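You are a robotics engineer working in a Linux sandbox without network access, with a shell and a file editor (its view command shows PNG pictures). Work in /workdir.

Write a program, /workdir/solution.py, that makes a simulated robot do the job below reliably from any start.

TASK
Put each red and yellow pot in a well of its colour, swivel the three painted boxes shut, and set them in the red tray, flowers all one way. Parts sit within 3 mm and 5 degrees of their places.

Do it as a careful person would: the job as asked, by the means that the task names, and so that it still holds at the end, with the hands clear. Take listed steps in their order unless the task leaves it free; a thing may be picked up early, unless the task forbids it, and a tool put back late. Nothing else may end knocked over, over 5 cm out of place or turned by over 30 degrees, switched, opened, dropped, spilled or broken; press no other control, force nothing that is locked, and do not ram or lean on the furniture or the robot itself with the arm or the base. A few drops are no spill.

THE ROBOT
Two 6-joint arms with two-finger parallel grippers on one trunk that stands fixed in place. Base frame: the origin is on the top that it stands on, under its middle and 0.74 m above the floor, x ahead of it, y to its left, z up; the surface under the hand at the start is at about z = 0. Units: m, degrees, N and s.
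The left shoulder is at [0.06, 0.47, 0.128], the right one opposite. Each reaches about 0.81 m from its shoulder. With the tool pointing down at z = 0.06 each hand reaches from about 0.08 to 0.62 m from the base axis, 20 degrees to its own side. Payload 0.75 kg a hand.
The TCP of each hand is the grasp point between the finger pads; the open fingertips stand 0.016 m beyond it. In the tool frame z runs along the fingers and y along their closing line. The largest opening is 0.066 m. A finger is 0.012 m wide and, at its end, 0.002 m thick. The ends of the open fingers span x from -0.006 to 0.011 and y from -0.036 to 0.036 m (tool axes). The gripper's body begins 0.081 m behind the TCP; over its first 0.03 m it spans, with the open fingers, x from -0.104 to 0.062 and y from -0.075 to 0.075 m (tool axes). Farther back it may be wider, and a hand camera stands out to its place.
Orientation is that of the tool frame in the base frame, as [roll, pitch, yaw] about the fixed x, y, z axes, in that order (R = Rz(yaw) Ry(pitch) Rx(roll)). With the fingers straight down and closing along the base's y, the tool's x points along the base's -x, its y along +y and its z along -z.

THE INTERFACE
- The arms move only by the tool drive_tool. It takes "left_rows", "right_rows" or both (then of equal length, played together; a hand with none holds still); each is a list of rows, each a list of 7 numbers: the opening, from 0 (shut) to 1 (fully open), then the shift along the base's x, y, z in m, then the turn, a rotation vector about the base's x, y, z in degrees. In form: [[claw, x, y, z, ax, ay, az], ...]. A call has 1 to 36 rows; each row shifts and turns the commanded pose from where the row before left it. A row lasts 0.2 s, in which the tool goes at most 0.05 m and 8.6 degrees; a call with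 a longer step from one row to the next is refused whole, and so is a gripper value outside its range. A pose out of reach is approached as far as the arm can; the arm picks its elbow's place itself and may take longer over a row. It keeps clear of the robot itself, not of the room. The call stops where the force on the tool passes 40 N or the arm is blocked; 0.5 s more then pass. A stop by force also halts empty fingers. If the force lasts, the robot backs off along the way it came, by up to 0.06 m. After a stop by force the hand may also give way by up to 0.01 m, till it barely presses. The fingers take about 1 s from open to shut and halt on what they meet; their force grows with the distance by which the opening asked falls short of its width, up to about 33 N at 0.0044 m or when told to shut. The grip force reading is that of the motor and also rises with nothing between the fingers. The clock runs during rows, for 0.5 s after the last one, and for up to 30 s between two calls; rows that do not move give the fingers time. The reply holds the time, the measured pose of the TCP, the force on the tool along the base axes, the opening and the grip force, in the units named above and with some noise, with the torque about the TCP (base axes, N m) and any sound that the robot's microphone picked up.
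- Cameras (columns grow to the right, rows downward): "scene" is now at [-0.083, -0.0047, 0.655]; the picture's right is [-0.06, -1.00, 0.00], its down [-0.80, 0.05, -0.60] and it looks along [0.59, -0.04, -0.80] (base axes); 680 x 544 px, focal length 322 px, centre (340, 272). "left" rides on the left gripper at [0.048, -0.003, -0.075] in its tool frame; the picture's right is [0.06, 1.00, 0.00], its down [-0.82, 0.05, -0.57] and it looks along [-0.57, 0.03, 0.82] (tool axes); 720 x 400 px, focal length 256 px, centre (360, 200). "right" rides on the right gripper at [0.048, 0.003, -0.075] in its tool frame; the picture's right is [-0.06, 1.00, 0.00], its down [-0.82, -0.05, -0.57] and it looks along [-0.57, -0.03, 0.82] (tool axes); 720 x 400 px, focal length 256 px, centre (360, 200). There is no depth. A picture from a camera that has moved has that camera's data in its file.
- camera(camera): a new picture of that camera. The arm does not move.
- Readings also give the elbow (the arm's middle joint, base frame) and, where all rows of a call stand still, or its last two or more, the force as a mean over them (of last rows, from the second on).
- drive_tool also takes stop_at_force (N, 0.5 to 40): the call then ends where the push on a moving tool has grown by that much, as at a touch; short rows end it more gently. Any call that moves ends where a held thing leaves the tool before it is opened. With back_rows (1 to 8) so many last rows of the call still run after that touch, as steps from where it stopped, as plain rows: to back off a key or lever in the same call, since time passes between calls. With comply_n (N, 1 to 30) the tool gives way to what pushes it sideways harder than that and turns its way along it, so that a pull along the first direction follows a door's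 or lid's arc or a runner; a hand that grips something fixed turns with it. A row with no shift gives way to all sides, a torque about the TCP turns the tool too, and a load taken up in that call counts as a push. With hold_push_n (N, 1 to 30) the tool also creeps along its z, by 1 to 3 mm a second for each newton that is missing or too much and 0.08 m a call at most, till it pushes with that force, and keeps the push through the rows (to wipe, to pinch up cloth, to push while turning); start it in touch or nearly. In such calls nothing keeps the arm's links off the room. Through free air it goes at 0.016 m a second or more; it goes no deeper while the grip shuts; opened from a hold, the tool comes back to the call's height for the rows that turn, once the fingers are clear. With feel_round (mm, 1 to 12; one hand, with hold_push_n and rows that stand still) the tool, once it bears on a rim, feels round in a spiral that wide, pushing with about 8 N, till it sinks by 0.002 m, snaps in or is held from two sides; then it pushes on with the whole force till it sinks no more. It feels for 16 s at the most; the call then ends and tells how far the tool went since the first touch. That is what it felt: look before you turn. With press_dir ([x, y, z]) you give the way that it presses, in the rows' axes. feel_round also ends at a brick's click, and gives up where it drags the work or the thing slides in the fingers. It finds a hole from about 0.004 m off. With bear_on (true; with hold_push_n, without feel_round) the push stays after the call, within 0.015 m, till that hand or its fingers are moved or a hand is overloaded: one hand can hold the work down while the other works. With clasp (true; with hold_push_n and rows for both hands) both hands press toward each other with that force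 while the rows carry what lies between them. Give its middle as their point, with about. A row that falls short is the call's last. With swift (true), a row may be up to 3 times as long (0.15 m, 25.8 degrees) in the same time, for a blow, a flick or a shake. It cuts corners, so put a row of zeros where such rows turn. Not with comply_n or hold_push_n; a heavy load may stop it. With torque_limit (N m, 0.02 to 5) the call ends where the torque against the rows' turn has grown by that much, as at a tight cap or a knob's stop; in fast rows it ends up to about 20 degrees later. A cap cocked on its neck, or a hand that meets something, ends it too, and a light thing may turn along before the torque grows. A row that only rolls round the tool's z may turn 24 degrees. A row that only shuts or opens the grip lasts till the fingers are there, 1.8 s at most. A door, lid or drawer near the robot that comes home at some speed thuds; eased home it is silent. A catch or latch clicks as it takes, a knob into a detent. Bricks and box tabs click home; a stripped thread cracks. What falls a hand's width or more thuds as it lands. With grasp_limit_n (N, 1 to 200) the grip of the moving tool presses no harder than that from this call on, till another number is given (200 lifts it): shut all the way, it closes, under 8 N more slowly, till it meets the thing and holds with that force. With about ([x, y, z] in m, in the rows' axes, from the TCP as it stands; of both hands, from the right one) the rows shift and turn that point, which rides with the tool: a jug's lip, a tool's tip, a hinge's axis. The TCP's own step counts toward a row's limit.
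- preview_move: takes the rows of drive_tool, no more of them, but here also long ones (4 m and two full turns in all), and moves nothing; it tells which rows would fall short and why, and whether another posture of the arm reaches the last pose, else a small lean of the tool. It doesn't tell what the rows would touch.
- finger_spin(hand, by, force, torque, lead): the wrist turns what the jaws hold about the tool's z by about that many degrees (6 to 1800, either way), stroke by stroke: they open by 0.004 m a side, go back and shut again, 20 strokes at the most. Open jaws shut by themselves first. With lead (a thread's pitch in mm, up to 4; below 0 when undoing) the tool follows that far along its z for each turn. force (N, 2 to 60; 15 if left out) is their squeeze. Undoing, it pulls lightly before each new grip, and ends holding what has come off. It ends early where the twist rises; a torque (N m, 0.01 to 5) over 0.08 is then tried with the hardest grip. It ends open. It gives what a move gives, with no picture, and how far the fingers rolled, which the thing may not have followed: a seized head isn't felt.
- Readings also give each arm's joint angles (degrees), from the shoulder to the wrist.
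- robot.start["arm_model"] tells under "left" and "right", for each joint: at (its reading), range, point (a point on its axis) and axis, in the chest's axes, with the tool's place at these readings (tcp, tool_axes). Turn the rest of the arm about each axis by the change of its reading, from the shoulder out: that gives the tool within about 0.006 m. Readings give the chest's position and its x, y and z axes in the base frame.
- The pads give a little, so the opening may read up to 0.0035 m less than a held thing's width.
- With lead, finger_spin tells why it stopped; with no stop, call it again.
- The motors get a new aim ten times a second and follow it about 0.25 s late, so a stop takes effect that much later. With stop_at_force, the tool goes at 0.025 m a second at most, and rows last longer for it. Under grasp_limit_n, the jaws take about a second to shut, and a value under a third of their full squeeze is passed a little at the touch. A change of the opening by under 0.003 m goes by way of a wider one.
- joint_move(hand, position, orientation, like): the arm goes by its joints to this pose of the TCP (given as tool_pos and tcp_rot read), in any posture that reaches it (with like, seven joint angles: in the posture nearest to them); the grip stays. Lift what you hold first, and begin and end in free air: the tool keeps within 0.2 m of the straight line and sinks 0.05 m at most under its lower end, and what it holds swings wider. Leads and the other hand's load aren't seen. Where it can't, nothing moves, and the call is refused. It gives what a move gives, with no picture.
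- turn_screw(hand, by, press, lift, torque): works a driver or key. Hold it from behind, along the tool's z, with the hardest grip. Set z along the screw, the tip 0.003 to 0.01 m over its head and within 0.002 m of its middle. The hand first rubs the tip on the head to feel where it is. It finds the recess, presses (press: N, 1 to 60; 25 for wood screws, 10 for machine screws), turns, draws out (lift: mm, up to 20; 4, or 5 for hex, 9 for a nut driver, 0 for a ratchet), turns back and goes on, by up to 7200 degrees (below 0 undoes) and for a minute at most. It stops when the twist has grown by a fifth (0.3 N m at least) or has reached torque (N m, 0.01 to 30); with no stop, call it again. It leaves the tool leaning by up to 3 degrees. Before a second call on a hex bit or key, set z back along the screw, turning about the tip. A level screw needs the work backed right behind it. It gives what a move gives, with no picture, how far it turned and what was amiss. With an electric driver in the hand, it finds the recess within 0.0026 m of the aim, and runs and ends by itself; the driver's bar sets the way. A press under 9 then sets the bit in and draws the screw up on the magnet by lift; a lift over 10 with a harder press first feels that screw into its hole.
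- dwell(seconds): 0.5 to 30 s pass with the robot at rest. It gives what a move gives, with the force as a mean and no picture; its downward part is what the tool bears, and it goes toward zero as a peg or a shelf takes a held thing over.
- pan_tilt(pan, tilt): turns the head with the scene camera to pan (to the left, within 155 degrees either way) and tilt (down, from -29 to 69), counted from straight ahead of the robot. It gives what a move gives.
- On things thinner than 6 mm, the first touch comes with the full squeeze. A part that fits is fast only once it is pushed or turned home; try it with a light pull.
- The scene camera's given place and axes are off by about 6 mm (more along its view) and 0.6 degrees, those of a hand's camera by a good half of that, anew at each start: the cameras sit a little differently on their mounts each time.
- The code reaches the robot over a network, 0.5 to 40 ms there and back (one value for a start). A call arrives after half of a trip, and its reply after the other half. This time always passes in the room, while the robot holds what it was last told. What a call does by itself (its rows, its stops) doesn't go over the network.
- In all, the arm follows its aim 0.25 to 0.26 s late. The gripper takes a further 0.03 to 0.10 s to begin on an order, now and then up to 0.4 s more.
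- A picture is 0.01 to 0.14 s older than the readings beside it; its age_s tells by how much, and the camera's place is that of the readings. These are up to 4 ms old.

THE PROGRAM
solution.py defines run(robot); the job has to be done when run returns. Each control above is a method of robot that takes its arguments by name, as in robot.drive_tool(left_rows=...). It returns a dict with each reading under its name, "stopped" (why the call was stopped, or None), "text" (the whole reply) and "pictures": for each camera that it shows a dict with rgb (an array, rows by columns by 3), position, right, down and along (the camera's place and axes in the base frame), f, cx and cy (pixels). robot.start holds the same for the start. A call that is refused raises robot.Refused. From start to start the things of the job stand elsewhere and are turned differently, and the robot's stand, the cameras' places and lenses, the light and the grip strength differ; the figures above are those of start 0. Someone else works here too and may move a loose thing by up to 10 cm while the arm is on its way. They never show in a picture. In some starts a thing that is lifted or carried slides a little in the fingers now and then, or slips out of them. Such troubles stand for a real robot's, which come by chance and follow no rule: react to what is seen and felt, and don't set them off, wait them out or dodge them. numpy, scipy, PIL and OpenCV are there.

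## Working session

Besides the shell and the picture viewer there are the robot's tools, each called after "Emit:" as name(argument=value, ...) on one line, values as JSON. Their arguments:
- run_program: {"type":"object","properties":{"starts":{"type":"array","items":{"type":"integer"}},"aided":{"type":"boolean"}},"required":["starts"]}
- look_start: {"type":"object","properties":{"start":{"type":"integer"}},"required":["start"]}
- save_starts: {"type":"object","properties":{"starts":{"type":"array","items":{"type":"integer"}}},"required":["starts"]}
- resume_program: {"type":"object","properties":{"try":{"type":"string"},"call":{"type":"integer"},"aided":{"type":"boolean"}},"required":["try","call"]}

Start 0 reads:
t: 0.0
left_tool_pos: [0.3447, 0.0739, 0.209]
left_tcp_rot: [179.0, -0.7, 179.7]
left_wrist_force: [-0.1, -0.1, 0.0]
left_moment: [-0.01, -0.01, -0.02]
left_opening: 0.0661
left_finger_force: 0.1
left_joint angles: [54.3, 28.6, 0.0, 52.6, 0.0, 100.1, 53.9]
left_elbow: [0.1718, 0.3108, 0.361]
right_tool_pos: [0.2941, -0.1963, 0.2921]
right_tcp_rot: [-179.2, -0.7, -179.6]
right_wrist_force: [0.2, -0.2, 0.6]
right_moment: [0.03, 0.01, 0.0]
right_opening: 0.066
right_finger_force: 0.0
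right_joint angles: [49.4, 2.3, 0.0, 75.0, 0.0, 103.9, 49.0]
right_elbow: [0.1076, -0.4173, 0.4246]
chest position: [0.0001, -0.0, 0.128]
chest axes: [[1.0, 0.0004, 0.0], [-0.0004, 1.0, 0.0], [0.0, 0.0, 1.0]]
head pan, tilt: [-3.5, 53.4]
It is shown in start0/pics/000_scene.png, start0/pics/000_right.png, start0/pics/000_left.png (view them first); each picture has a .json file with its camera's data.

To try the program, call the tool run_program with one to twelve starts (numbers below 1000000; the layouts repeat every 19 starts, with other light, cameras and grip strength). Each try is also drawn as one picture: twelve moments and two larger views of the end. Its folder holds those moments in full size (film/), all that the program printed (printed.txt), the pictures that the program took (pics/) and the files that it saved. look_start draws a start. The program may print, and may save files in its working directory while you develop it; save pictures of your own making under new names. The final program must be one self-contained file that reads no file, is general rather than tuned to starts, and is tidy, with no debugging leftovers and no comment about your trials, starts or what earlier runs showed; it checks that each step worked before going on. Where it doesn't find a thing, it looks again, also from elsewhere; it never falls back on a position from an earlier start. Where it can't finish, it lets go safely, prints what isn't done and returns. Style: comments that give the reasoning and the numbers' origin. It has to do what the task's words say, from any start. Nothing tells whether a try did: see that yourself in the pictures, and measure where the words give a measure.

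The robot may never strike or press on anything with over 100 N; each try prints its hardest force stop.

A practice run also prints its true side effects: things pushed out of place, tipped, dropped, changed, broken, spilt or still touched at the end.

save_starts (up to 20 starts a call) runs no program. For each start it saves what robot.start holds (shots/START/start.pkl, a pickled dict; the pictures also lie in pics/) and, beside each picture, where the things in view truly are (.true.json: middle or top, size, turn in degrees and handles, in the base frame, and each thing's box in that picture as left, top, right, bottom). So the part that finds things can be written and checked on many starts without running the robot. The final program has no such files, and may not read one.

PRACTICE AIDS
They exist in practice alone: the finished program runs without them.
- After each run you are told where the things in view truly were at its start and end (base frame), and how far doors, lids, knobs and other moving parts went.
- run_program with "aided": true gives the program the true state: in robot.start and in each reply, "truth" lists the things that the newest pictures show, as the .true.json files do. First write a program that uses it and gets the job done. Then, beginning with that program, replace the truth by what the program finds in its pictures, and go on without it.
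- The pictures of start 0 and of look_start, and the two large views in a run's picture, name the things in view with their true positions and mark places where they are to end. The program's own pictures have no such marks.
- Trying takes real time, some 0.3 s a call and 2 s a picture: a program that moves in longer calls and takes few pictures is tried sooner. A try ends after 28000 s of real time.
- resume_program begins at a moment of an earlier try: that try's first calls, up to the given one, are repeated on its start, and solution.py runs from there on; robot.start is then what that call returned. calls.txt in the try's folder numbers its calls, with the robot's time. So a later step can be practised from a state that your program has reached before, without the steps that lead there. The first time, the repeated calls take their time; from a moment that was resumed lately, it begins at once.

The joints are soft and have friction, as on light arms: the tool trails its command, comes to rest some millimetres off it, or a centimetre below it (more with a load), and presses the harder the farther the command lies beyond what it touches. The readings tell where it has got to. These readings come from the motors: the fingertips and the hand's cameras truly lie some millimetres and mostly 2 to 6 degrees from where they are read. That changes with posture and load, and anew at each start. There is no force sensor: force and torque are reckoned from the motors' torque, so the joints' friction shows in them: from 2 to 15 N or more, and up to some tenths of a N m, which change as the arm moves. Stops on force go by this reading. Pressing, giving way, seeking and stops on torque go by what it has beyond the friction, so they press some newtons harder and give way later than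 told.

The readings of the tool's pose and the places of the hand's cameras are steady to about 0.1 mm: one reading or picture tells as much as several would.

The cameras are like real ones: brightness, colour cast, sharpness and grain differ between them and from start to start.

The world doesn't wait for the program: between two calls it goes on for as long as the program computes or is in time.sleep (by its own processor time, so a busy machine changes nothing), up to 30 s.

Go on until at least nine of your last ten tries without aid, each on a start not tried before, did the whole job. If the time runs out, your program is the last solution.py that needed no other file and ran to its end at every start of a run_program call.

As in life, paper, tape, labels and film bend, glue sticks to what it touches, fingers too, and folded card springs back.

```bash
cd /workdir; ls -laR . | head -50; cat start0/pics/*.json; nproc; free -g; python3 -c "import cv2,scipy,numpy,sys;print(cv2.__version__,scipy.__version__,numpy.__version__,sys.version)"
```

```text
.:
total 16
drwxr-xr-x  4 agent agent 4096 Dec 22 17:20 .
drwxr-xr-x 22 root  root  4096 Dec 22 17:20 ..
drwxr-xr-x  2 agent agent 4096 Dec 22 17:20 pics
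drwxr-xr-x  3 agent agent 4096 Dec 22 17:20 start0

./pics:
total 8
drwxr-xr-x 2 agent agent 4096 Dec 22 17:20 .
drwxr-xr-x 4 agent agent 4096 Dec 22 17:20 ..

./start0:
total 12
drwxr-xr-x 3 agent agent 4096 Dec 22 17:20 .
drwxr-xr-x 4 agent agent 4096 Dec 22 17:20 ..
drwxr-xr-x 2 agent agent 4096 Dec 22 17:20 pics

./start0/pics:
total 1220
drwxr-xr-x 2 agent agent   4096 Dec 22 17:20 .
drwxr-xr-x 3 agent agent   4096 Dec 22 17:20 ..
-rw-r--r-- 1 agent agent    197 Jan  1  1970 000_left.json
-rw-r--r-- 1 agent agent 362110 Jan  1  1970 000_left.png
-rw-r--r-- 1 agent agent    201 Jan  1  1970 000_right.json
-rw-r--r-- 1 agent agent 381901 Jan  1  1970 000_right.png
-rw-r--r-- 1 agent agent    196 Jan  1  1970 000_scene.json
-rw-r--r-- 1 agent agent 477575 Jan  1  1970 000_scene.png
{"position": [0.2986, 0.069, 0.2836], "right": [-0.0541, 0.9984, 0.0192], "down": [0.8246, 0.0337, 0.5647], "along": [0.5632, 0.0463, -0.8251], "f": 255.5, "cx": 360.0, "cy": 200.0, "age_s": 0.046}{"position": [0.2476, -0.1932, 0.3675], "right": [0.0524, 0.9985, -0.0151], "down": [0.8245, -0.0346, 0.5648], "along": [0.5635, -0.0421, -0.8251], "f": 255.5, "cx": 360.0, "cy": 200.0, "age_s": 0.038}{"position": [-0.083, -0.0047, 0.655], "right": [-0.06, -0.9982, 0.0], "down": [-0.8015, 0.0482, -0.5961], "along": [0.595, -0.0358, -0.8029], "f": 321.6, "cx": 340.0, "cy": 272.0, "age_s": 0.015}2
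               total        used        free      shared  buff/cache   available
Mem:               3           0           3           0           0           3
Swap:              0           0           0
4.12.0 1.16.1 2.3.5 3.13.15 (main, Aug  5 2026, 12:25:43) [GCC 15.3.0]
```

View /workdir/start0/pics/000_scene.png

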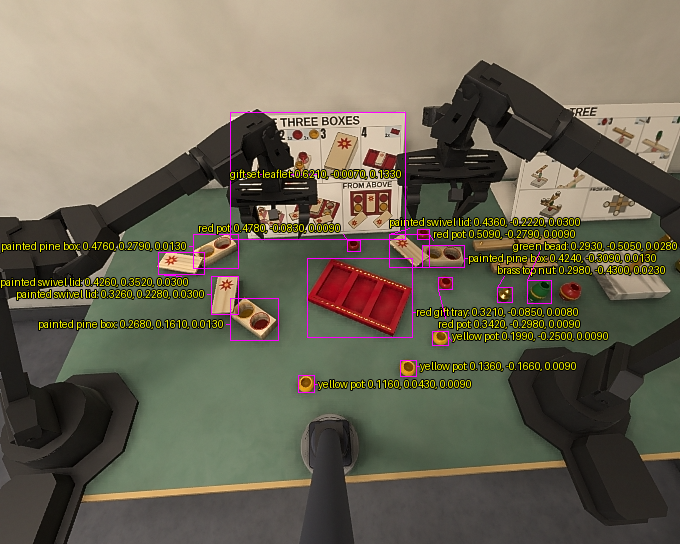

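View /workdir/start0/pics/000_right.png

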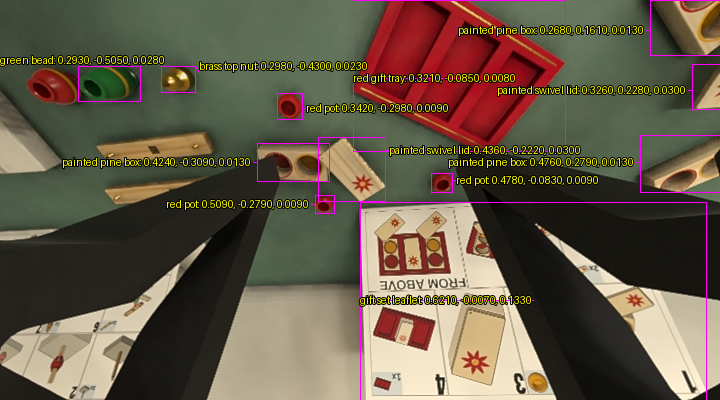

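View /workdir/start0/pics/000_left.png

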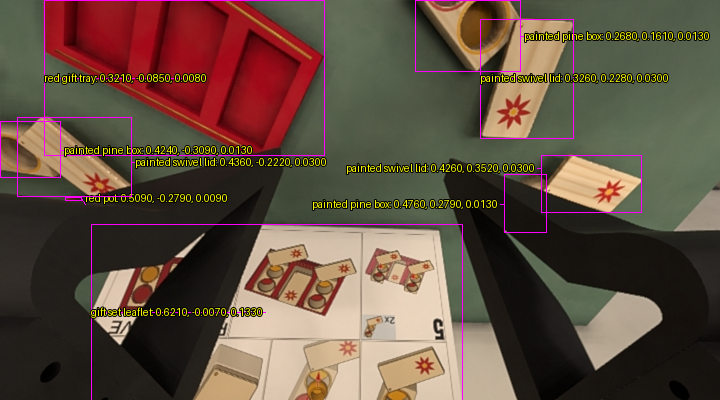

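Emit:
save_starts(starts=[0,1,2,3,4,5,6,7,8,9,10,11,12,13,14,15,16,17,18])

```text
shots/0: start.pkl, pics/000_scene.true.json, pics/000_right.true.json, pics/000_left.true.json
shots/1: start.pkl, pics/000_scene.true.json, pics/000_right.true.json, pics/000_left.true.json
shots/2: start.pkl, pics/000_scene.true.json, pics/000_right.true.json, pics/000_left.true.json
shots/3: start.pkl, pics/000_scene.true.json, pics/000_right.true.json, pics/000_left.true.json
shots/4: start.pkl, pics/000_scene.true.json, pics/000_right.true.json, pics/000_left.true.json
shots/5: start.pkl, pics/000_scene.true.json, pics/000_right.true.json, pics/000_left.true.json
shots/6: start.pkl, pics/000_scene.true.json, pics/000_right.true.json, pics/000_left.true.json
shots/7: start.pkl, pics/000_scene.true.json, pics/000_right.true.json, pics/000_left.true.json
shots/8: start.pkl, pics/000_scene.true.json, pics/000_right.true.json, pics/000_left.true.json
shots/9: start.pkl, pics/000_scene.true.json, pics/000_right.true.json, pics/000_left.true.json
shots/10: start.pkl, pics/000_scene.true.json, pics/000_right.true.json, pics/000_left.true.json
shots/11: start.pkl, pics/000_scene.true.json, pics/000_right.true.json, pics/000_left.true.json
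shots/12: start.pkl, pics/000_scene.true.json, pics/000_right.true.json, pics/000_left.true.json
shots/13: start.pkl, pics/000_scene.true.json, pics/000_right.true.json, pics/000_left.true.json
shots/14: start.pkl, pics/000_scene.true.json, pics/000_right.true.json, pics/000_left.true.json
shots/15: start.pkl, pics/000_scene.true.json, pics/000_right.true.json, pics/000_left.true.json
shots/16: start.pkl, pics/000_scene.true.json, pics/000_right.true.json, pics/000_left.true.json
shots/17: start.pkl, pics/000_scene.true.json, pics/000_right.true.json, pics/000_left.true.json
shots/18: start.pkl, pics/000_scene.true.json, pics/000_right.true.json, pics/000_left.true.json
```

```bash
cd /workdir; ls shots/0 shots/0/pics; cat shots/0/pics/000_scene.true.json; python3 -c "
import pickle
d=pickle.load(open('shots/0/start.pkl','rb'))
for k,v in d.items():
    if k=='pictures':
        for c,p in v.items(): print(c,{a:(b if a!='rgb' else b.shape) for a,b in p.items()})
    else: print(repr(k),repr(v))
"
```

```text
shots/0:
pics
start.pkl

shots/0/pics:
000_left.json
000_left.png
000_left.true.json
000_right.json
000_right.png
000_right.true.json
000_scene.json
000_scene.png
000_scene.true.json
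{"time_s": 0.0, "things": [{"name": "red gift tray", "centre": [0.321, -0.085, 0.008], "size": [0.216, 0.132, 0.016], "yaw": -119.0, "tilt": 0, "foot_top_z": [0.0, 0.016], "box": [307, 258, 412, 337]}, {"name": "painted pine box", "centre": [0.268, 0.161, 0.013], "size": [0.099, 0.048, 0.026], "yaw": -129.0, "tilt": 0, "foot_top_z": [0.0, 0.026], "box": [230, 298, 278, 340]}, {"name": "yellow pot", "centre": [0.116, 0.043, 0.009], "size": [0.033, 0.033, 0.017], "yaw": 46.0, "tilt": 0, "foot_top_z": [0.0, 0.017], "box": [298, 375, 314, 392]}, {"name": "red pot", "centre": [0.509, -0.279, 0.009], "size": [0.033, 0.033, 0.017], "yaw": -60.0, "tilt": 0, "foot_top_z": [0.0, 0.017], "box": [417, 229, 429, 239]}, {"name": "painted pine box", "centre": [0.476, 0.279, 0.013], "size": [0.099, 0.048, 0.026], "yaw": -54.0, "tilt": 0, "foot_top_z": [0.0, 0.026], "box": [193, 234, 238, 268]}, {"name": "yellow pot", "centre": [0.136, -0.166, 0.009], "size": [0.033, 0.033, 0.017], "yaw": 91.0, "tilt": 0, "foot_top_z": [0.0, 0.017], "box": [400, 360, 416, 376]}, {"name": "red pot", "centre": [0.478, -0.083, 0.009], "size": [0.033, 0.033, 0.017], "yaw": 12.0, "tilt": 0, "foot_top_z": [0.0, 0.017], "box": [347, 240, 360, 251]}, {"name": "painted pine box", "centre": [0.424, -0.309, 0.013], "size": [0.099, 0.048, 0.026], "yaw": -97.0, "tilt": 0, "foot_top_z": [0.0, 0.026], "box": [422, 245, 464, 267]}, {"name": "yellow pot", "centre": [0.199, -0.25, 0.009], "size": [0.033, 0.033, 0.017], "yaw": 160.0, "tilt": 0, "foot_top_z": [0.0, 0.017], "box": [432, 331, 448, 345]}, {"name": "red pot", "centre": [0.342, -0.298, 0.009], "size": [0.033, 0.033, 0.017], "yaw": -63.0, "tilt": 0, "foot_top_z": [0.0, 0.017], "box": [438, 277, 452, 289]}, {"name": "painted swivel lid", "centre": [0.326, 0.228, 0.03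], "handles": [[0.363, 0.228, 0.03]], "moves": "turns", "axis": [0.0, 0.0, 1.0], "pivot": [0.281, 0.208, 0.026], "now": 130.0, "shut_open": [0.0, 135.0], "box": [211, 276, 238, 314]}, {"name": "painted swivel lid", "centre": [0.436, -0.222, 0.03], "handles": [[0.468, -0.201, 0.03]], "moves": "turns", "axis": [0.0, 0.0, 1.0], "pivot": [0.41, -0.262, 0.026], "now": 130.0, "shut_open": [0.0, 135.0], "box": [389, 234, 429, 267]}, {"name": "gift set leaflet", "centre": [0.621, -0.007, 0.133], "size": [0.42, 0.193, 0.265], "yaw": -89.0, "tilt": 0, "foot_top_z": [0.0, 0.265], "box": [230, 112, 405, 239]}, {"name": "painted swivel lid", "centre": [0.426, 0.352, 0.03], "handles": [[0.435, 0.388, 0.03]], "moves": "turns", "axis": [0.0, 0.0, 1.0], "pivot": [0.434, 0.304, 0.026], "now": 130.0, "shut_open": [0.0, 135.0], "box": [158, 252, 204, 274]}, {"name": "brass top nut", "centre": [0.298, -0.43, 0.023], "size": [0.027, 0.027, 0.046], "yaw": -90.0, "tilt": 0, "foot_top_z": [0.0, 0.046], "box": [497, 287, 512, 302]}, {"name": "green bead", "centre": [0.293, -0.505, 0.028], "size": [0.036, 0.036, 0.055], "yaw": -90.0, "tilt": 0, "foot_top_z": [0.0, 0.055], "box": [527, 280, 551, 303]}]}'stopped' None
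'text' 't: 0.0\nleft_tool_pos: [0.3447, 0.0739, 0.209]\nleft_tcp_rot: [179.0, -0.7, 179.7]\nleft_wrist_force: [-0.1, -0.1, 0.0]\nleft_moment: [-0.01, -0.01, -0.02]\nleft_opening: 0.0661\nleft_finger_force: 0.1\nleft_joint angles: [54.3, 28.6, 0.0, 52.6, 0.0, 100.1, 53.9]\nleft_elbow: [0.1718, 0.3108, 0.361]\nright_tool_pos: [0.2941, -0.1963, 0.2921]\nright_tcp_rot: [-179.2, -0.7, -179.6]\nright_wrist_force: [0.2, -0.2, 0.6]\nright_moment: [0.03, 0.01, 0.0]\nright_opening: 0.066\nright_finger_force: 0.0\nright_joint angles: [49.4, 2.3, 0.0, 75.0, 0.0, 103.9, 49.0]\nright_elbow: [0.1076, -0.4173, 0.4246]\nchest position: [0.0001, -0.0, 0.128]\nchest axes: [[1.0, 0.0004, 0.0], [-0.0004, 1.0, 0.0], [0.0, 0.0, 1.0]]\nhead pan, tilt: [-3.5, 53.4]'
't' 0.0
'left_tool_pos' [0.3447, 0.0739, 0.209]
'left_tcp_rot' [179.0, -0.7, 179.7]
'left_wrist_force' [-0.1, -0.1, 0.0]
'left_moment' [-0.01, -0.01, -0.02]
'left_opening' 0.0661
'left_finger_force' 0.1
'left_joint angles' [54.3, 28.6, 0.0, 52.6, 0.0, 100.1, 53.9]
'left_elbow' [0.1718, 0.3108, 0.361]
'right_tool_pos' [0.2941, -0.1963, 0.2921]
'right_tcp_rot' [-179.2, -0.7, -179.6]
'right_wrist_force' [0.2, -0.2, 0.6]
'right_moment' [0.03, 0.01, 0.0]
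'right_opening' 0.066
'right_finger_force' 0.0
'right_joint angles' [49.4, 2.3, 0.0, 75.0, 0.0, 103.9, 49.0]
'right_elbow' [0.1076, -0.4173, 0.4246]
'chest position' [0.0001, -0.0, 0.128]
'chest axes' [[1.0, 0.0004, 0.0], [-0.0004, 1.0, 0.0], [0.0, 0.0, 1.0]]
'head pan, tilt' [-3.5, 53.4]
scene {'position': array([-0.083 , -0.0047,  0.655 ]), 'right': array([-0.06  , -0.9982,  0.    ]), 'down': array([-0.8015,  0.0482, -0.5961]), 'along': array([ 0.595 , -0.0358, -0.8029]), 'f': 321.6, 'cx': 340.0, 'cy': 272.0, 'age_s': 0.015, 'rgb': (544, 680, 3)}
right {'position': array([ 0.2476, -0.1932,  0.3675]), 'right': array([ 0.0524,  0.9985, -0.0151]), 'down': array([ 0.8245, -0.0346,  0.5648]), 'along': array([ 0.5635, -0.0421, -0.8251]), 'f': 255.5, 'cx': 360.0, 'cy': 200.0, 'age_s': 0.038, 'rgb': (400, 720, 3)}
left {'position': array([0.2986, 0.069 , 0.2836]), 'right': array([-0.0541,  0.9984,  0.0192]), 'down': array([0.8246, 0.0337, 0.5647]), 'along': array([ 0.5632,  0.0463, -0.8251]), 'f': 255.5, 'cx': 360.0, 'cy': 200.0, 'age_s': 0.046, 'rgb': (400, 720, 3)}
'arm_model' {'left': {'at': [54.28, 28.63, 0.0, 52.61, 0.02, 100.08, 53.87], 'range': [[-175.0, 175.0], [-104.0, 70.0], [0.0, 0.0], [2.0, 178.0], [-175.0, 175.0], [-105.0, 126.0], [-175.0, 175.0]], 'point': [[0.06, 0.47, -0.048], [0.06, 0.47, 0.0], [0.06, 0.47, 0.0], [0.1744, 0.3109, 0.2348], [0.2898, 0.1504, 0.2653], [0.3475, 0.0701, 0.2805], [0.3461, 0.0721, 0.1758]], 'axis': [[0.0, 0.0, -1.0], [0.8119, 0.5838, 0.0], [0.0, 0.0, 0.0], [0.8119, 0.5838, 0.0], [-0.577, 0.8024, -0.1524], [0.812, 0.5837, -0.0004], [0.0137, -0.0183, 0.9997]], 'slides': [False, False, False, False, False, False, False], 'tcp': [0.3449, 0.0738, 0.0809], 'tool_axes': [[-0.9999, 0.0063, 0.013], [0.0065, 0.9998, 0.0183], [-0.0129, 0.0183, -0.9997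]]}, 'right': {'at': [49.44, 2.27, 0.0, 74.95, 0.03, 103.9, 49.02], 'range': [[-175.0, 175.0], [-104.0, 70.0], [0.0, 0.0], [2.0, 178.0], [-175.0, 175.0], [-105.0, 126.0], [-175.0, 175.0]], 'point': [[0.06, -0.47, -0.048], [0.06, -0.47, 0.0], [0.06, -0.47, 0.0], [0.1064, -0.4158, 0.2974], [0.2333, -0.2676, 0.3417], [0.2967, -0.1935, 0.3638], [0.2953, -0.195, 0.259]], 'axis': [[0.0, 0.0, 1.0], [-0.7597, 0.6502, 0.0], [0.0, 0.0, 0.0], [-0.7597, 0.6502, 0.0], [0.6341, 0.7409, 0.2211], [-0.7598, 0.6502, 0.0005], [-0.0132, -0.0146, -0.9998]], 'slides': [False, False, False, False, False, False, False], 'tcp': [0.2941, -0.1964, 0.1641], 'tool_axes': [[-0.9999, -0.0066, 0.0125], [-0.0068, 0.9999, -0.0145], [-0.0124, -0.0146, -0.9998]]}}
```

```bash
cd /workdir; mkdir -p v; python3 -c "
import pickle,cv2,numpy as np
ims=[pickle.load(open(f'shots/{i}/start.pkl','rb'))['pictures']['scene']['rgb'] for i in range(19)]
for k in range(5):
    g=[ims[j] if j<19 else ims[0]*0 for j in range(4*k,4*k+4)]
    m=np.vstack([np.hstack(g[:2]),np.hstack(g[2:])])
    cv2.imwrite(f'v/s{k}.png',m[...,::-1])
cv2.imwrite('v/z.png',cv2.resize(ims[0][100:420,140:520,::-1],None,fx=4,fy=4,interpolation=cv2.INTER_CUBIC))
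"
```

```text
(no output)
```

View /workdir/v/z.png

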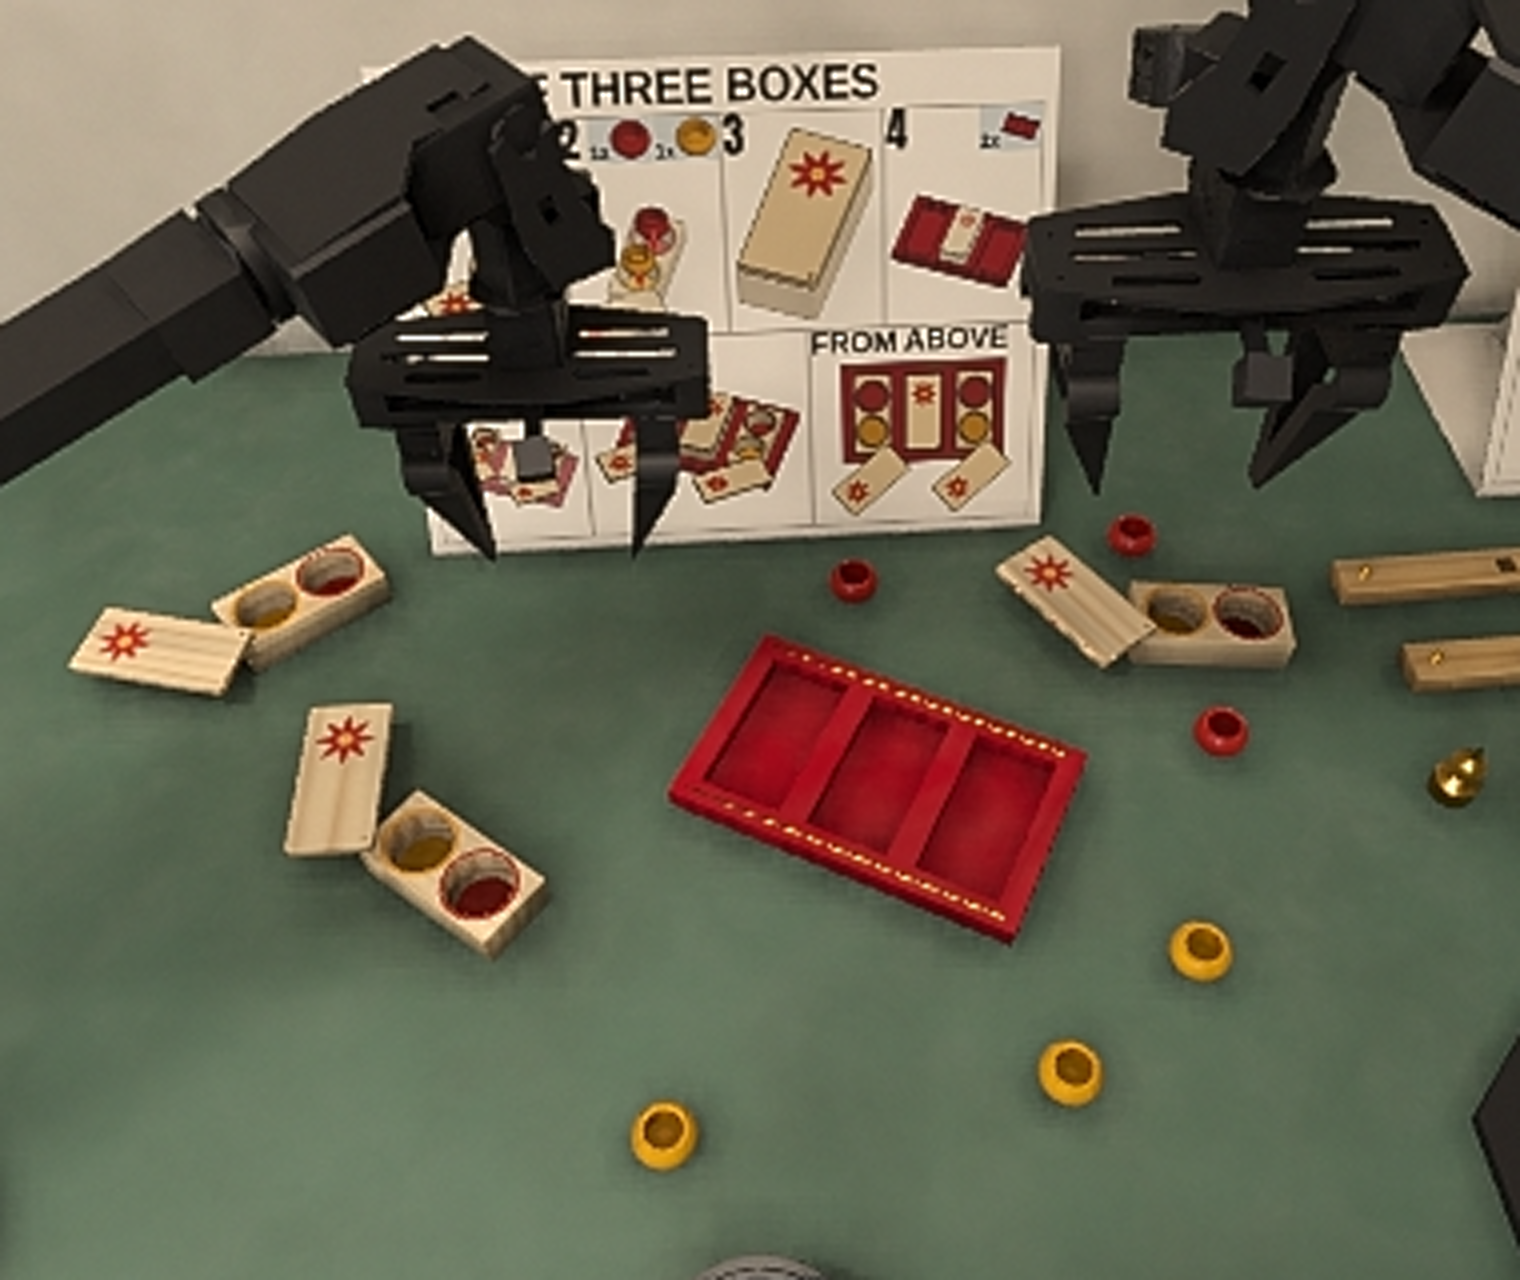

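View /workdir/v/s0.png

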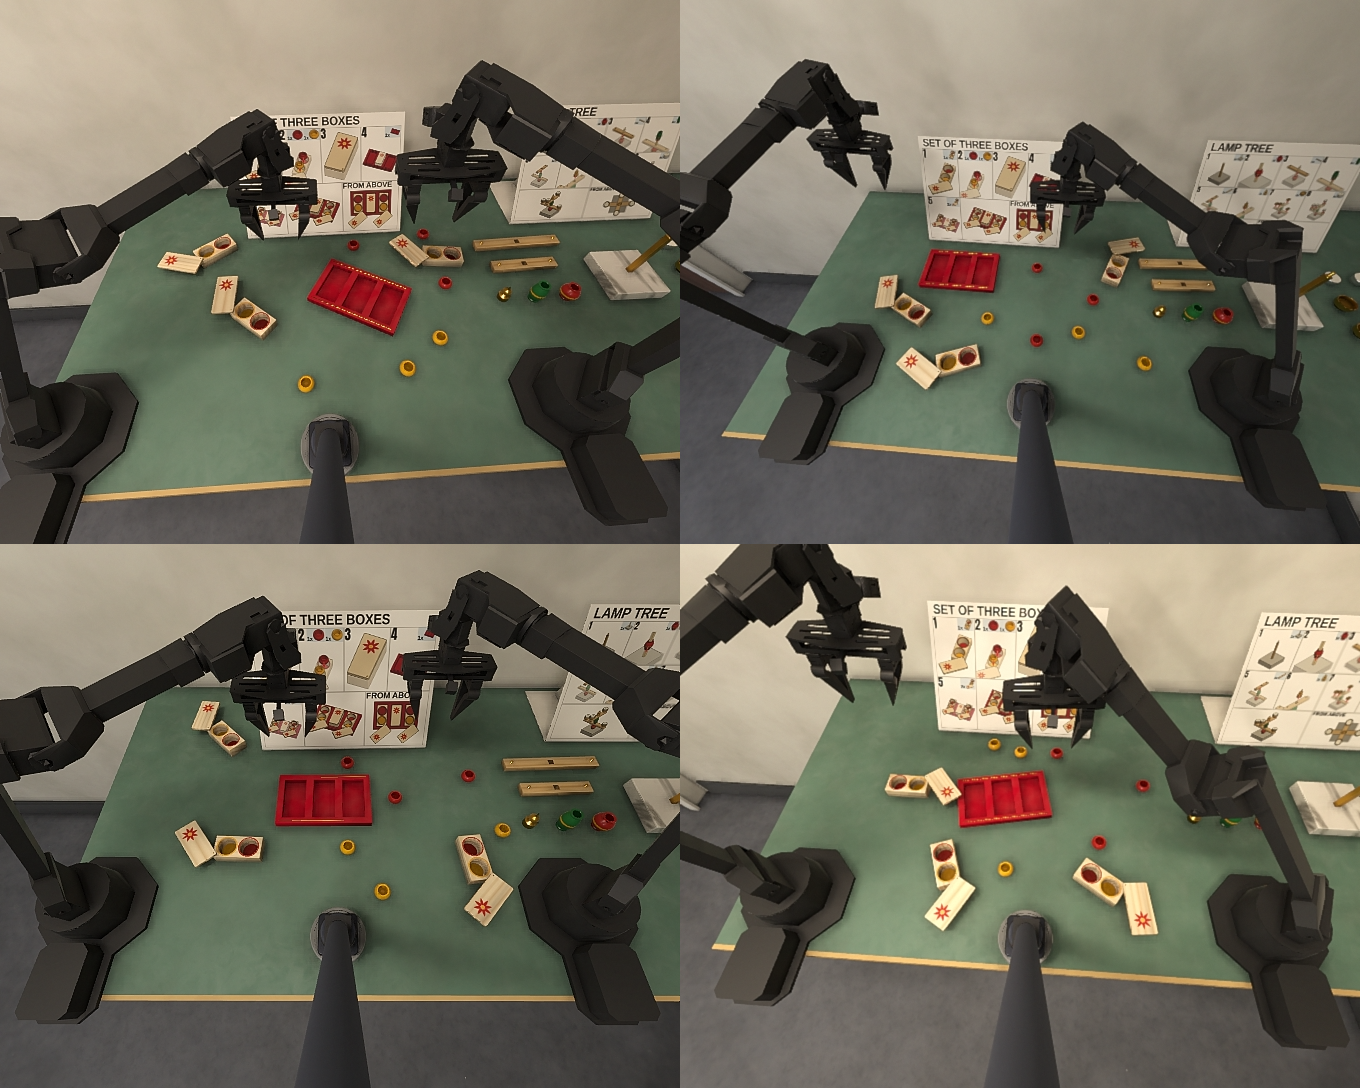

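```bash
cd /workdir; python3 -c "
import pickle,cv2,numpy as np
ims=[pickle.load(open(f'shots/{i}/start.pkl','rb'))['pictures']['scene']['rgb'][150:470,90:590] for i in range(4,19)]
m=np.vstack([np.hstack(ims[3*k:3*k+3]) for k in range(5)])
cv2.imwrite('v/all.png',m[...,::-1])
"
python3 - <<'E'
import json
for i in range(19):
    T={}
    for c in ['scene','left','right']:
        for t in json.load(open(f'/workdir/shots/{i}/pics/000_{c}.true.json'))['things']:
            T[(t['name'],tuple(t['centre']))]=t
    s=f'{i}: '
    for (n,c),t in sorted(T.items()):
        if 'lid' in n: s+=f"L{t['now']:.0f} "; continue
        nm={'red gift tray':'TRAY','painted pine box':'B','yellow pot':'y','red pot':'r','gift set leaflet':'LEAF'}.get(n,n)
        s+=f"{nm}({c[0]*1000:.0f},{c[1]*1000:.0f}"+(f",{t['yaw']:.0f}) " if nm in('B','TRAY','LEAF') else ') ')
    print(s)
E
```

```text
0: brass top nut(298,-430) LEAF(621,-7,-89) green bead(293,-505) B(268,161,-129) B(424,-309,-97) B(476,279,-54) L130 L130 L130 TRAY(321,-85,-119) r(342,-298) r(478,-83) r(509,-279) y(116,43) y(136,-166) y(199,-250) 
1: brass top nut(248,-330) LEAF(559,141,-91) green bead(243,-405) B(84,176,-71) B(208,329,-118) B(377,-230,155) L130 L130 TRAY(350,225,-91) r(148,-8) r(275,-158) r(372,-1) short lamp arm(338,-415) y(110,-266) y(177,-113) y(200,123) 
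2: brass top nut(248,-430) LEAF(559,-12,-89) B(158,-284,6) B(179,211,-92) B(489,290,-135) L130 L130 L130 TRAY(307,34,-90) r(313,-132) r(374,-315) r(413,-21) short lamp arm(338,-515) y(89,-89) y(185,-20) y(227,-363) 
3: brass top nut(298,-380) LEAF(634,63,-91) B(124,-148,55) B(142,178,20) B(338,307,89) L130 L130 L130 TRAY(322,72,-79) r(217,-153) r(381,-271) r(472,-57) y(142,50) y(469,38) y(491,111) 
4: brass top nut(298,-380) LEAF(635,70,-90) green bead(293,-455) B(215,-1,175) B(423,-172,-8) B(434,344,-34) L130 L130 L130 TRAY(378,123,180) r(216,90) r(446,11) r(458,-277) y(80,-91) y(190,-272) y(311,3) 
5: brass top nut(298,-430) LEAF(606,49,-87) green bead(293,-505) B(236,307,10) B(351,-137,-127) B(430,116,78) L130 L130 L130 TRAY(250,123,-164) r(113,-184) r(242,-255) r(382,-259) y(264,-122) y(275,-5) y(498,-356) 
6: brass top nut(248,-430) LEAF(585,20,-90) B(131,297,92) B(147,-20,-123) B(296,204,-122) L130 L130 L130 TRAY(327,6,-89) r(89,-199) r(141,-129) r(283,-158) short lamp arm(338,-515) y(394,-155) y(431,-55) y(536,-241) 
7: brass top nut(298,-380) LEAF(635,70,-90) green bead(293,-455) B(208,324,-119) B(407,-190,-57) B(440,306,108) L130 L130 L130 TRAY(289,88,-102) r(124,-197) r(146,-295) r(300,-144) y(74,-75) y(479,2) y(542,-232) 
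8: brass top nut(298,-330) LEAF(635,120,-90) green bead(293,-405) B(207,298,-175) B(288,-94,-24) B(344,434,-29) L130 L130 L130 TRAY(384,144,-72) r(189,-79) r(226,-277) r(252,121) y(90,-82) y(150,90) y(364,-236) 
9: brass top nut(298,-280) LEAF(635,170,-90) green bead(293,-355) B(136,226,148) B(323,367,14) B(489,-42,75) L130 L130 L130 TRAY(342,94,-74) r(61,-133) r(275,-158) r(363,-125) y(205,97) y(233,-78) y(443,-142) 
10: brass top nut(248,-430) LEAF(579,48,-92) B(213,252,-61) B(350,246,76) B(455,-301,166) L130 L130 L130 TRAY(191,51,-34) r(213,-375) r(389,120) r(425,13) y(36,-144) y(227,-226) y(323,-157) 
11: brass top nut(298,-430) LEAF(619,-7,-89) green bead(293,-505) B(172,227,-76) B(435,-278,82) B(461,342,136) L130 L130 TRAY(361,64,148) r(107,28) r(253,-213) r(449,-149) short lamp arm(388,-515) y(142,84) y(225,-359) y(356,-99) 
12: brass top nut(298,-380) LEAF(615,143,-95) green bead(293,-455) B(153,190,11) B(378,265,139) B(618,-229,139) L130 L130 TRAY(329,22,-85) r(159,100) r(169,-338) r(189,-125) short lamp arm(388,-465) y(446,-292) y(451,-43) y(454,-135) 
13: brass top nut(298,-430) green bead(293,-505) long lamp arm(463,-525) B(172,246,-52) B(351,274,-165) B(432,-226,56) L130 red bead(293,-585) TRAY(367,8,-134) r(97,-258) r(198,33) r(217,-172) short lamp arm(388,-515) y(199,-73) y(242,-243) y(317,-317) 
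14: brass top nut(298,-380) LEAF(628,71,-90) green bead(293,-455) B(175,-139,71) B(289,284,161) B(313,400,-145) L130 L130 L130 TRAY(354,74,-177) r(150,-30) r(184,-272) r(473,-196) y(176,64) y(185,181) y(349,-242) 
15: LEAF(559,187,-91) green bead(243,-405) long lamp arm(413,-425) B(102,276,-18) B(259,318,-109) B(332,-177,98) L130 red bead(243,-485) TRAY(329,80,176) r(72,-63) r(204,-90) r(322,199) short lamp arm(338,-415) y(80,161) y(244,-186) y(290,-86) 
16: brass top nut(298,-430) LEAF(622,26,-87) green bead(293,-505) B(258,306,-13) B(374,-155,116) B(434,290,-161) L130 L130 L130 TRAY(346,64,-91) r(240,31) r(265,-286) r(277,-104) y(140,85) y(215,-32) y(468,-110) 
17: brass top nut(298,-330) LEAF(607,32,-94) green bead(293,-405) B(227,449,127) B(259,-39,103) B(453,414,64) L130 L130 L130 TRAY(390,185,-75) r(88,-36) r(296,-190) r(416,-70) y(214,90) y(374,-258) y(401,26) 
18: brass top nut(248,-430) LEAF(568,-80,-87) green bead(243,-505) B(181,226,-47) B(330,325,93) B(358,-159,105) L130 L130 L130 TRAY(190,31,61) r(275,-254) r(354,-379) r(405,52) y(94,-211) y(153,-253) y(227,-154) 
```

View /workdir/v/all.png

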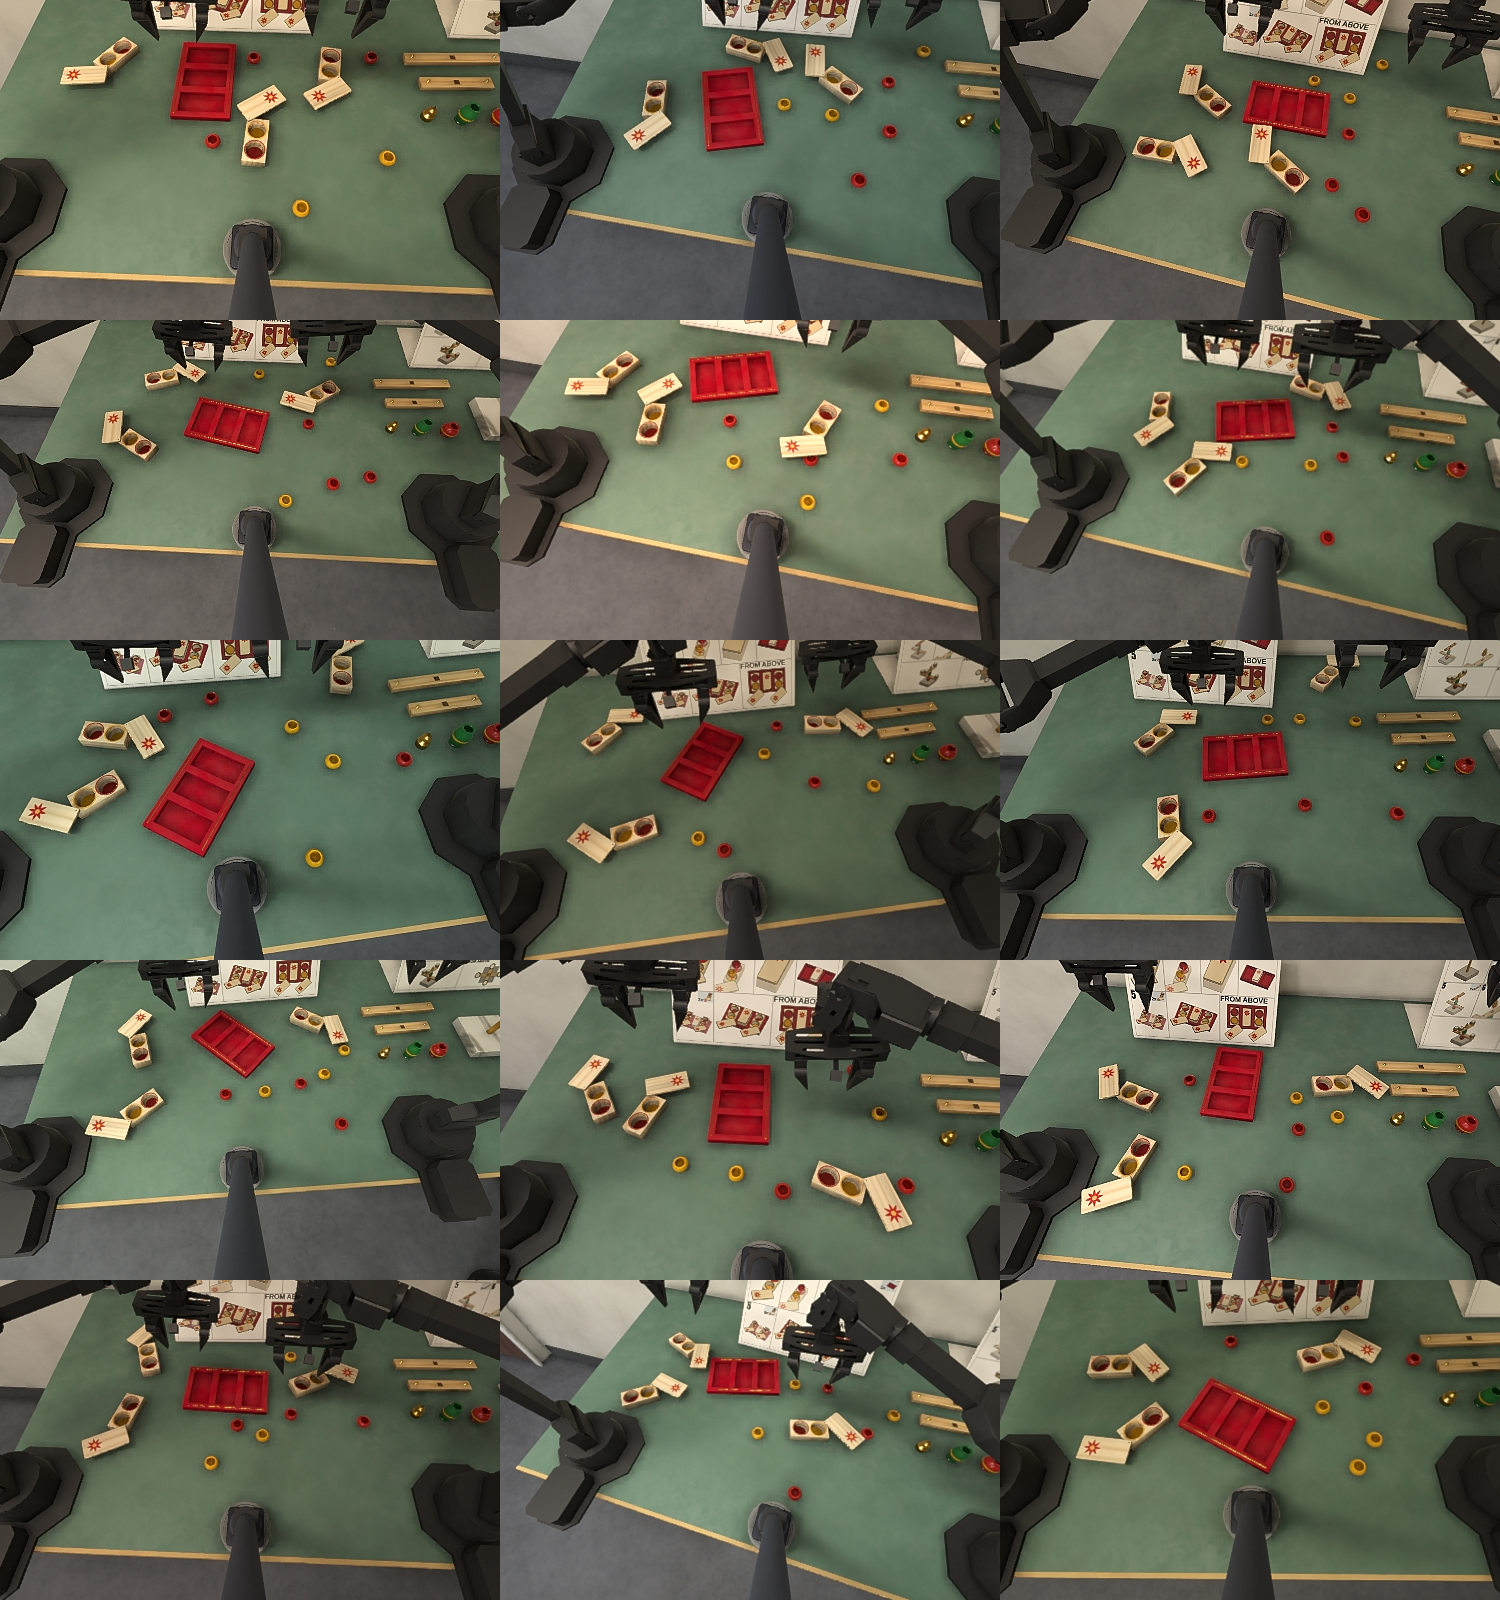

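```bash
mkdir -p /workdir/dev; cd /workdir/dev; cat > exp_base.py <<'E'
import numpy as np, pickle, time, cv2
from scipy.spatial.transform import Rotation as Rot
def down(yaw):
    return Rot.from_euler('z',yaw,degrees=True).as_matrix()@np.diag([-1.,1,-1])
class X:
    def __init__(s,robot):
        s.r=robot; s.last=robot.start; s.log=[]; s.claw={'left':1.,'right':1.}
        s.cmd={h:s.pose(h) for h in('left','right')}
        s.keep('start',robot.start)
    def pose(s,h):
        return np.array(s.last[h+'_tool_pos']),Rot.from_euler('xyz',s.last[h+'_tcp_rot'],degrees=True).as_matrix()
    def keep(s,tag,r):
        s.last={**s.last,**r}
        s.log.append((tag,dict(r),{h:s.cmd[h] for h in s.cmd}))
    def go(s,h,p,R=None,claw=None,step=0.04,tag='',hold=0,**kw):
        p0,R0=s.cmd[h]
        if R is None:R=R0
        if claw is not None:s.claw[h]=claw
        d=np.array(p)-p0; w=Rot.from_matrix(R@R0.T).as_rotvec(degrees=True)
        n=int(max(1,np.ceil(np.linalg.norm(d)/step),np.ceil(np.linalg.norm(w)/8)))
        rows=[[s.claw[h],*(d/n),*(w/n)]]*n+[[s.claw[h],0,0,0,0,0,0]]*hold
        rows=[[float(a) for a in r] for r in rows]
        for i in range(0,len(rows),36):
            t=time.time(); r=s.r.drive_tool(**{h+'_rows':rows[i:i+36]},**kw)
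        s.cmd[h]=(np.array(p,float),R)
        s.keep(tag,r)
        q,Q=s.pose(h)
        print(tag,h,'t',r['t'],'err',np.round((q-p)*1000,1),np.round(Rot.from_matrix(Q@R.T).as_rotvec(degrees=True),1),'F',r[h+'_wrist_force'],'op',r[h+'_opening'],r[h+'_finger_force'],r['stopped'],list(r.get('pictures',{})),'%.1fs'%(time.time()-t))
        return r
    def save(s):
        pickle.dump(s.log,open('log.pkl','wb'))
E
cat exp_base.py > ../solution.py; cat >> ../solution.py <<'E'
def run(robot):
    x=X(robot)
    import os; print(os.getcwd(), os.path.exists('/workdir/dev'))
    r=x.go('left',[0.27,0.18,0.15],down(0),tag='a'); print(r['text']); print(r.keys())
    x.go('left',[0.28,0.18,0.10],down(0),tag='b')
    x.go('left',[0.28,0.18,0.10],down(0),tag='b2')
    x.go('left',[0.275,0.16,0.06],down(-39),tag='c')
    x.go('left',[0.275,0.16,0.06],down(-39),claw=0,tag='c2')
    x.go('left',[0.275,0.16,0.06],down(-39),claw=0.5,tag='c3')
    x.go('left',[0.275,0.16,0.06],down(51),claw=1,tag='d')
    x.go('left',[0.32,0.22,0.08],down(51),claw=1,tag='e')
    x.go('left',[0.25,0.35,0.2],down(0),claw=1,tag='f')
    x.go('right',[0.32,-0.085,0.15],down(-29),tag='g')
    x.go('right',[0.32,-0.085,0.08],down(-29),tag='h')
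    x.go('right',[0.2,-0.25,0.08],down(0),tag='i')
    x.go('right',[0.2,-0.25,0.045],down(0),tag='j')
    x.go('right',[0.2,-0.25,0.2],down(0),tag='k')
    x.go('right',[0.2,-0.1,0.3],down(90),tag='l')
    t=time.time(); r=robot.dwell(seconds=0.5); print(r['text'],time.time()-t)
    t=time.time(); r=robot.camera(camera='scene'); print(r['text'],time.time()-t); x.keep('scene',r)
    r=robot.preview_move(left_rows=[[1,0.5,0,-0.1,0,0,0]]); print(r)
    x.save()
E
```

```text
(no output)
```

Emit:
run_program(starts=[0], aided=true)

```text
start 0: the program ran to its end; ended at 23 s after 18 calls; force stops 0; side effects: none; picture: runs/002_start0/film.png
truly, at the start (base frame, m): red gift tray middle [0.321, -0.085, 0.008], turned -119.0 degrees; painted pine box middle [0.268, 0.161, 0.013], turned -129.0 degrees; yellow pot middle [0.116, 0.043, 0.009], turned 46.0 degrees; red pot middle [0.509, -0.279, 0.009], turned -60.0 degrees; painted pine box middle [0.476, 0.279, 0.013], turned -54.0 degrees; yellow pot middle [0.136, -0.166, 0.009], turned 91.0 degrees; red pot middle [0.478, -0.083, 0.009], turned 12.0 degrees; painted pine box middle [0.424, -0.309, 0.013], turned -97.0 degrees; yellow pot middle [0.199, -0.25, 0.009], turned 160.0 degrees; red pot middle [0.342, -0.298, 0.009], turned -63.0 degrees; painted swivel lid middle [0.326, 0.228, 0.03], turned to 130.0 degrees (shut 0.0, open 135.0); painted swivel lid middle [0.436, -0.222, 0.03], turned to 130.0 degrees (shut 0.0, open 135.0); gift set leaflet middle [0.621, -0.007, 0.133], turned -89.0 degrees; painted swivel lid middle [0.426, 0.352, 0.03], turned to 130.0 degrees (shut 0.0, open 135.0); brass top nut middle [0.298, -0.43, 0.023], turned -90.0 degrees; green bead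 middle [0.293, -0.505, 0.028], turned -90.0 degrees
truly, at the end (base frame, m): red gift tray middle [0.321, -0.085, 0.008], turned -119.0 degrees; painted pine box middle [0.268, 0.161, 0.013], turned -129.0 degrees; yellow pot middle [0.116, 0.043, 0.009], turned 46.0 degrees; red pot middle [0.509, -0.279, 0.009], turned -60.0 degrees; painted pine box middle [0.476, 0.279, 0.013], turned -54.0 degrees; yellow pot middle [0.136, -0.166, 0.009], turned 91.0 degrees; red pot middle [0.478, -0.083, 0.009], turned 12.0 degrees; painted pine box middle [0.424, -0.309, 0.013], turned -97.0 degrees; yellow pot middle [0.199, -0.25, 0.009], turned 160.0 degrees; red pot middle [0.342, -0.298, 0.009], turned -63.0 degrees; painted swivel lid middle [0.326, 0.228, 0.03], turned to 130.0 degrees (shut 0.0, open 135.0); painted swivel lid middle [0.426, 0.352, 0.03], turned to 130.0 degrees (shut 0.0, open 135.0); painted swivel lid middle [0.436, -0.222, 0.03], turned to 130.0 degrees (shut 0.0, open 135.0); brass top nut middle [0.298, -0.43, 0.023], turned -90.0 degrees
truly, parts that move: painted swivel lid turns from 0 (shut) to 135 (open) degrees: 130 at the start, 130 to 130 on the way, 130 at the end; painted swivel lid turns from 0 (shut) to 135 (open) degrees: 130 at the start, 130 to 130 on the way, 130 at the end; painted swivel lid turns from 0 (shut) to 135 (open) degrees: 130 at the start, 130 to 130 on the way, 130 at the end
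m is stretched; short by 0.132 m and 0.0 degrees; no clear posture reaches the last pose from here)', 'left hand would fall short': 'row 1 (row 1: the arm is stretched; short by 0.132 m and 0.0 degrees; no clear posture reaches the last pose from here)', 'truth': [{'name': 'red gift tray', 'centre': [0.321, -0.085, 0.008], 'size': [0.216, 0.132, 0.016], 'yaw': -119.0, 'tilt': 0, 'foot_top_z': [0.0, 0.016]}, {'name': 'painted pine box', 'centre': [0.268, 0.161, 0.013], 'size': [0.099, 0.048, 0.026], 'yaw': -129.0, 'tilt': 0, 'foot_top_z': [0.0, 0.026]}, {'name': 'yellow pot', 'centre': [0.116, 0.043, 0.009], 'size': [0.033, 0.033, 0.017], 'yaw': 46.0, 'tilt': 0, 'foot_top_z': [0.0, 0.017]}, {'name': 'red pot', 'centre': [0.509, -0.279, 0.009], 'size': [0.033, 0.033, 0.017], 'yaw': -60.0, 'tilt': 0, 'foot_top_z': [0.0, 0.017]}, {'name': 'painted pine box', 'centre': [0.476, 0.279, 0.013], 'size': [0.099, 0.048, 0.026], 'yaw': -54.0, 'tilt': 0, 'foot_top_z': [0.0, 0.026]}, {'name': 'yellow pot', 'centre': [0.136, -0.166, 0.009], 'size': [0.033, 0.033, 0.017], 'yaw': 91.0, 'tilt': 0, 'foot_top_z': [0.0, 0.017]}, {'name': 'red pot', 'centre': [0.478, -0.083, 0.009], 'size': [0.033, 0.033, 0.017], 'yaw': 12.0, 'tilt': 0, 'foot_top_z': [0.0, 0.017]}, {'name': 'painted pine box', 'centre': [0.424, -0.309, 0.013], 'size': [0.099, 0.048, 0.026], 'yaw': -97.0, 'tilt': 0, 'foot_top_z': [0.0, 0.026]}, {'name': 'yellow pot', 'centre': [0.199, -0.25, 0.009], 'size': [0.033, 0.033, 0.017], 'yaw': 160.0, 'tilt': 0, 'foot_top_z': [0.0, 0.017]}, {'name': 'red pot', 'centre': [0.342, -0.298, 0.009], 'size': [0.033, 0.033, 0.017], 'yaw': -63.0, 'tilt': 0, 'foot_top_z': [0.0, 0.017]}, {'name': 'painted swivel lid', 'centre': [0.326, 0.228, 0.03], 'handles': [[0.363, 0.228, 0.03]], 'moves': 'turns',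 'axis': [0.0, 0.0, 1.0], 'pivot': [0.281, 0.208, 0.026], 'now': 130.0, 'shut_open': [0.0, 135.0]}, {'name': 'painted swivel lid', 'centre': [0.426, 0.352, 0.03], 'handles': [[0.435, 0.388, 0.03]], 'moves': 'turns', 'axis': [0.0, 0.0, 1.0], 'pivot': [0.434, 0.304, 0.026], 'now': 130.0, 'shut_open': [0.0, 135.0]}, {'name': 'painted swivel lid', 'centre': [0.436, -0.222, 0.03], 'handles': [[0.468, -0.201, 0.03]], 'moves': 'turns', 'axis': [0.0, 0.0, 1.0], 'pivot': [0.41, -0.262, 0.026], 'now': 130.0, 'shut_open': [0.0, 135.0]}, {'name': 'brass top nut', 'centre': [0.298, -0.43, 0.023], 'size': [0.027, 0.027, 0.046], 'yaw': -90.0, 'tilt': 0, 'foot_top_z': [0.0, 0.046]}], 'pictures': {}}
```

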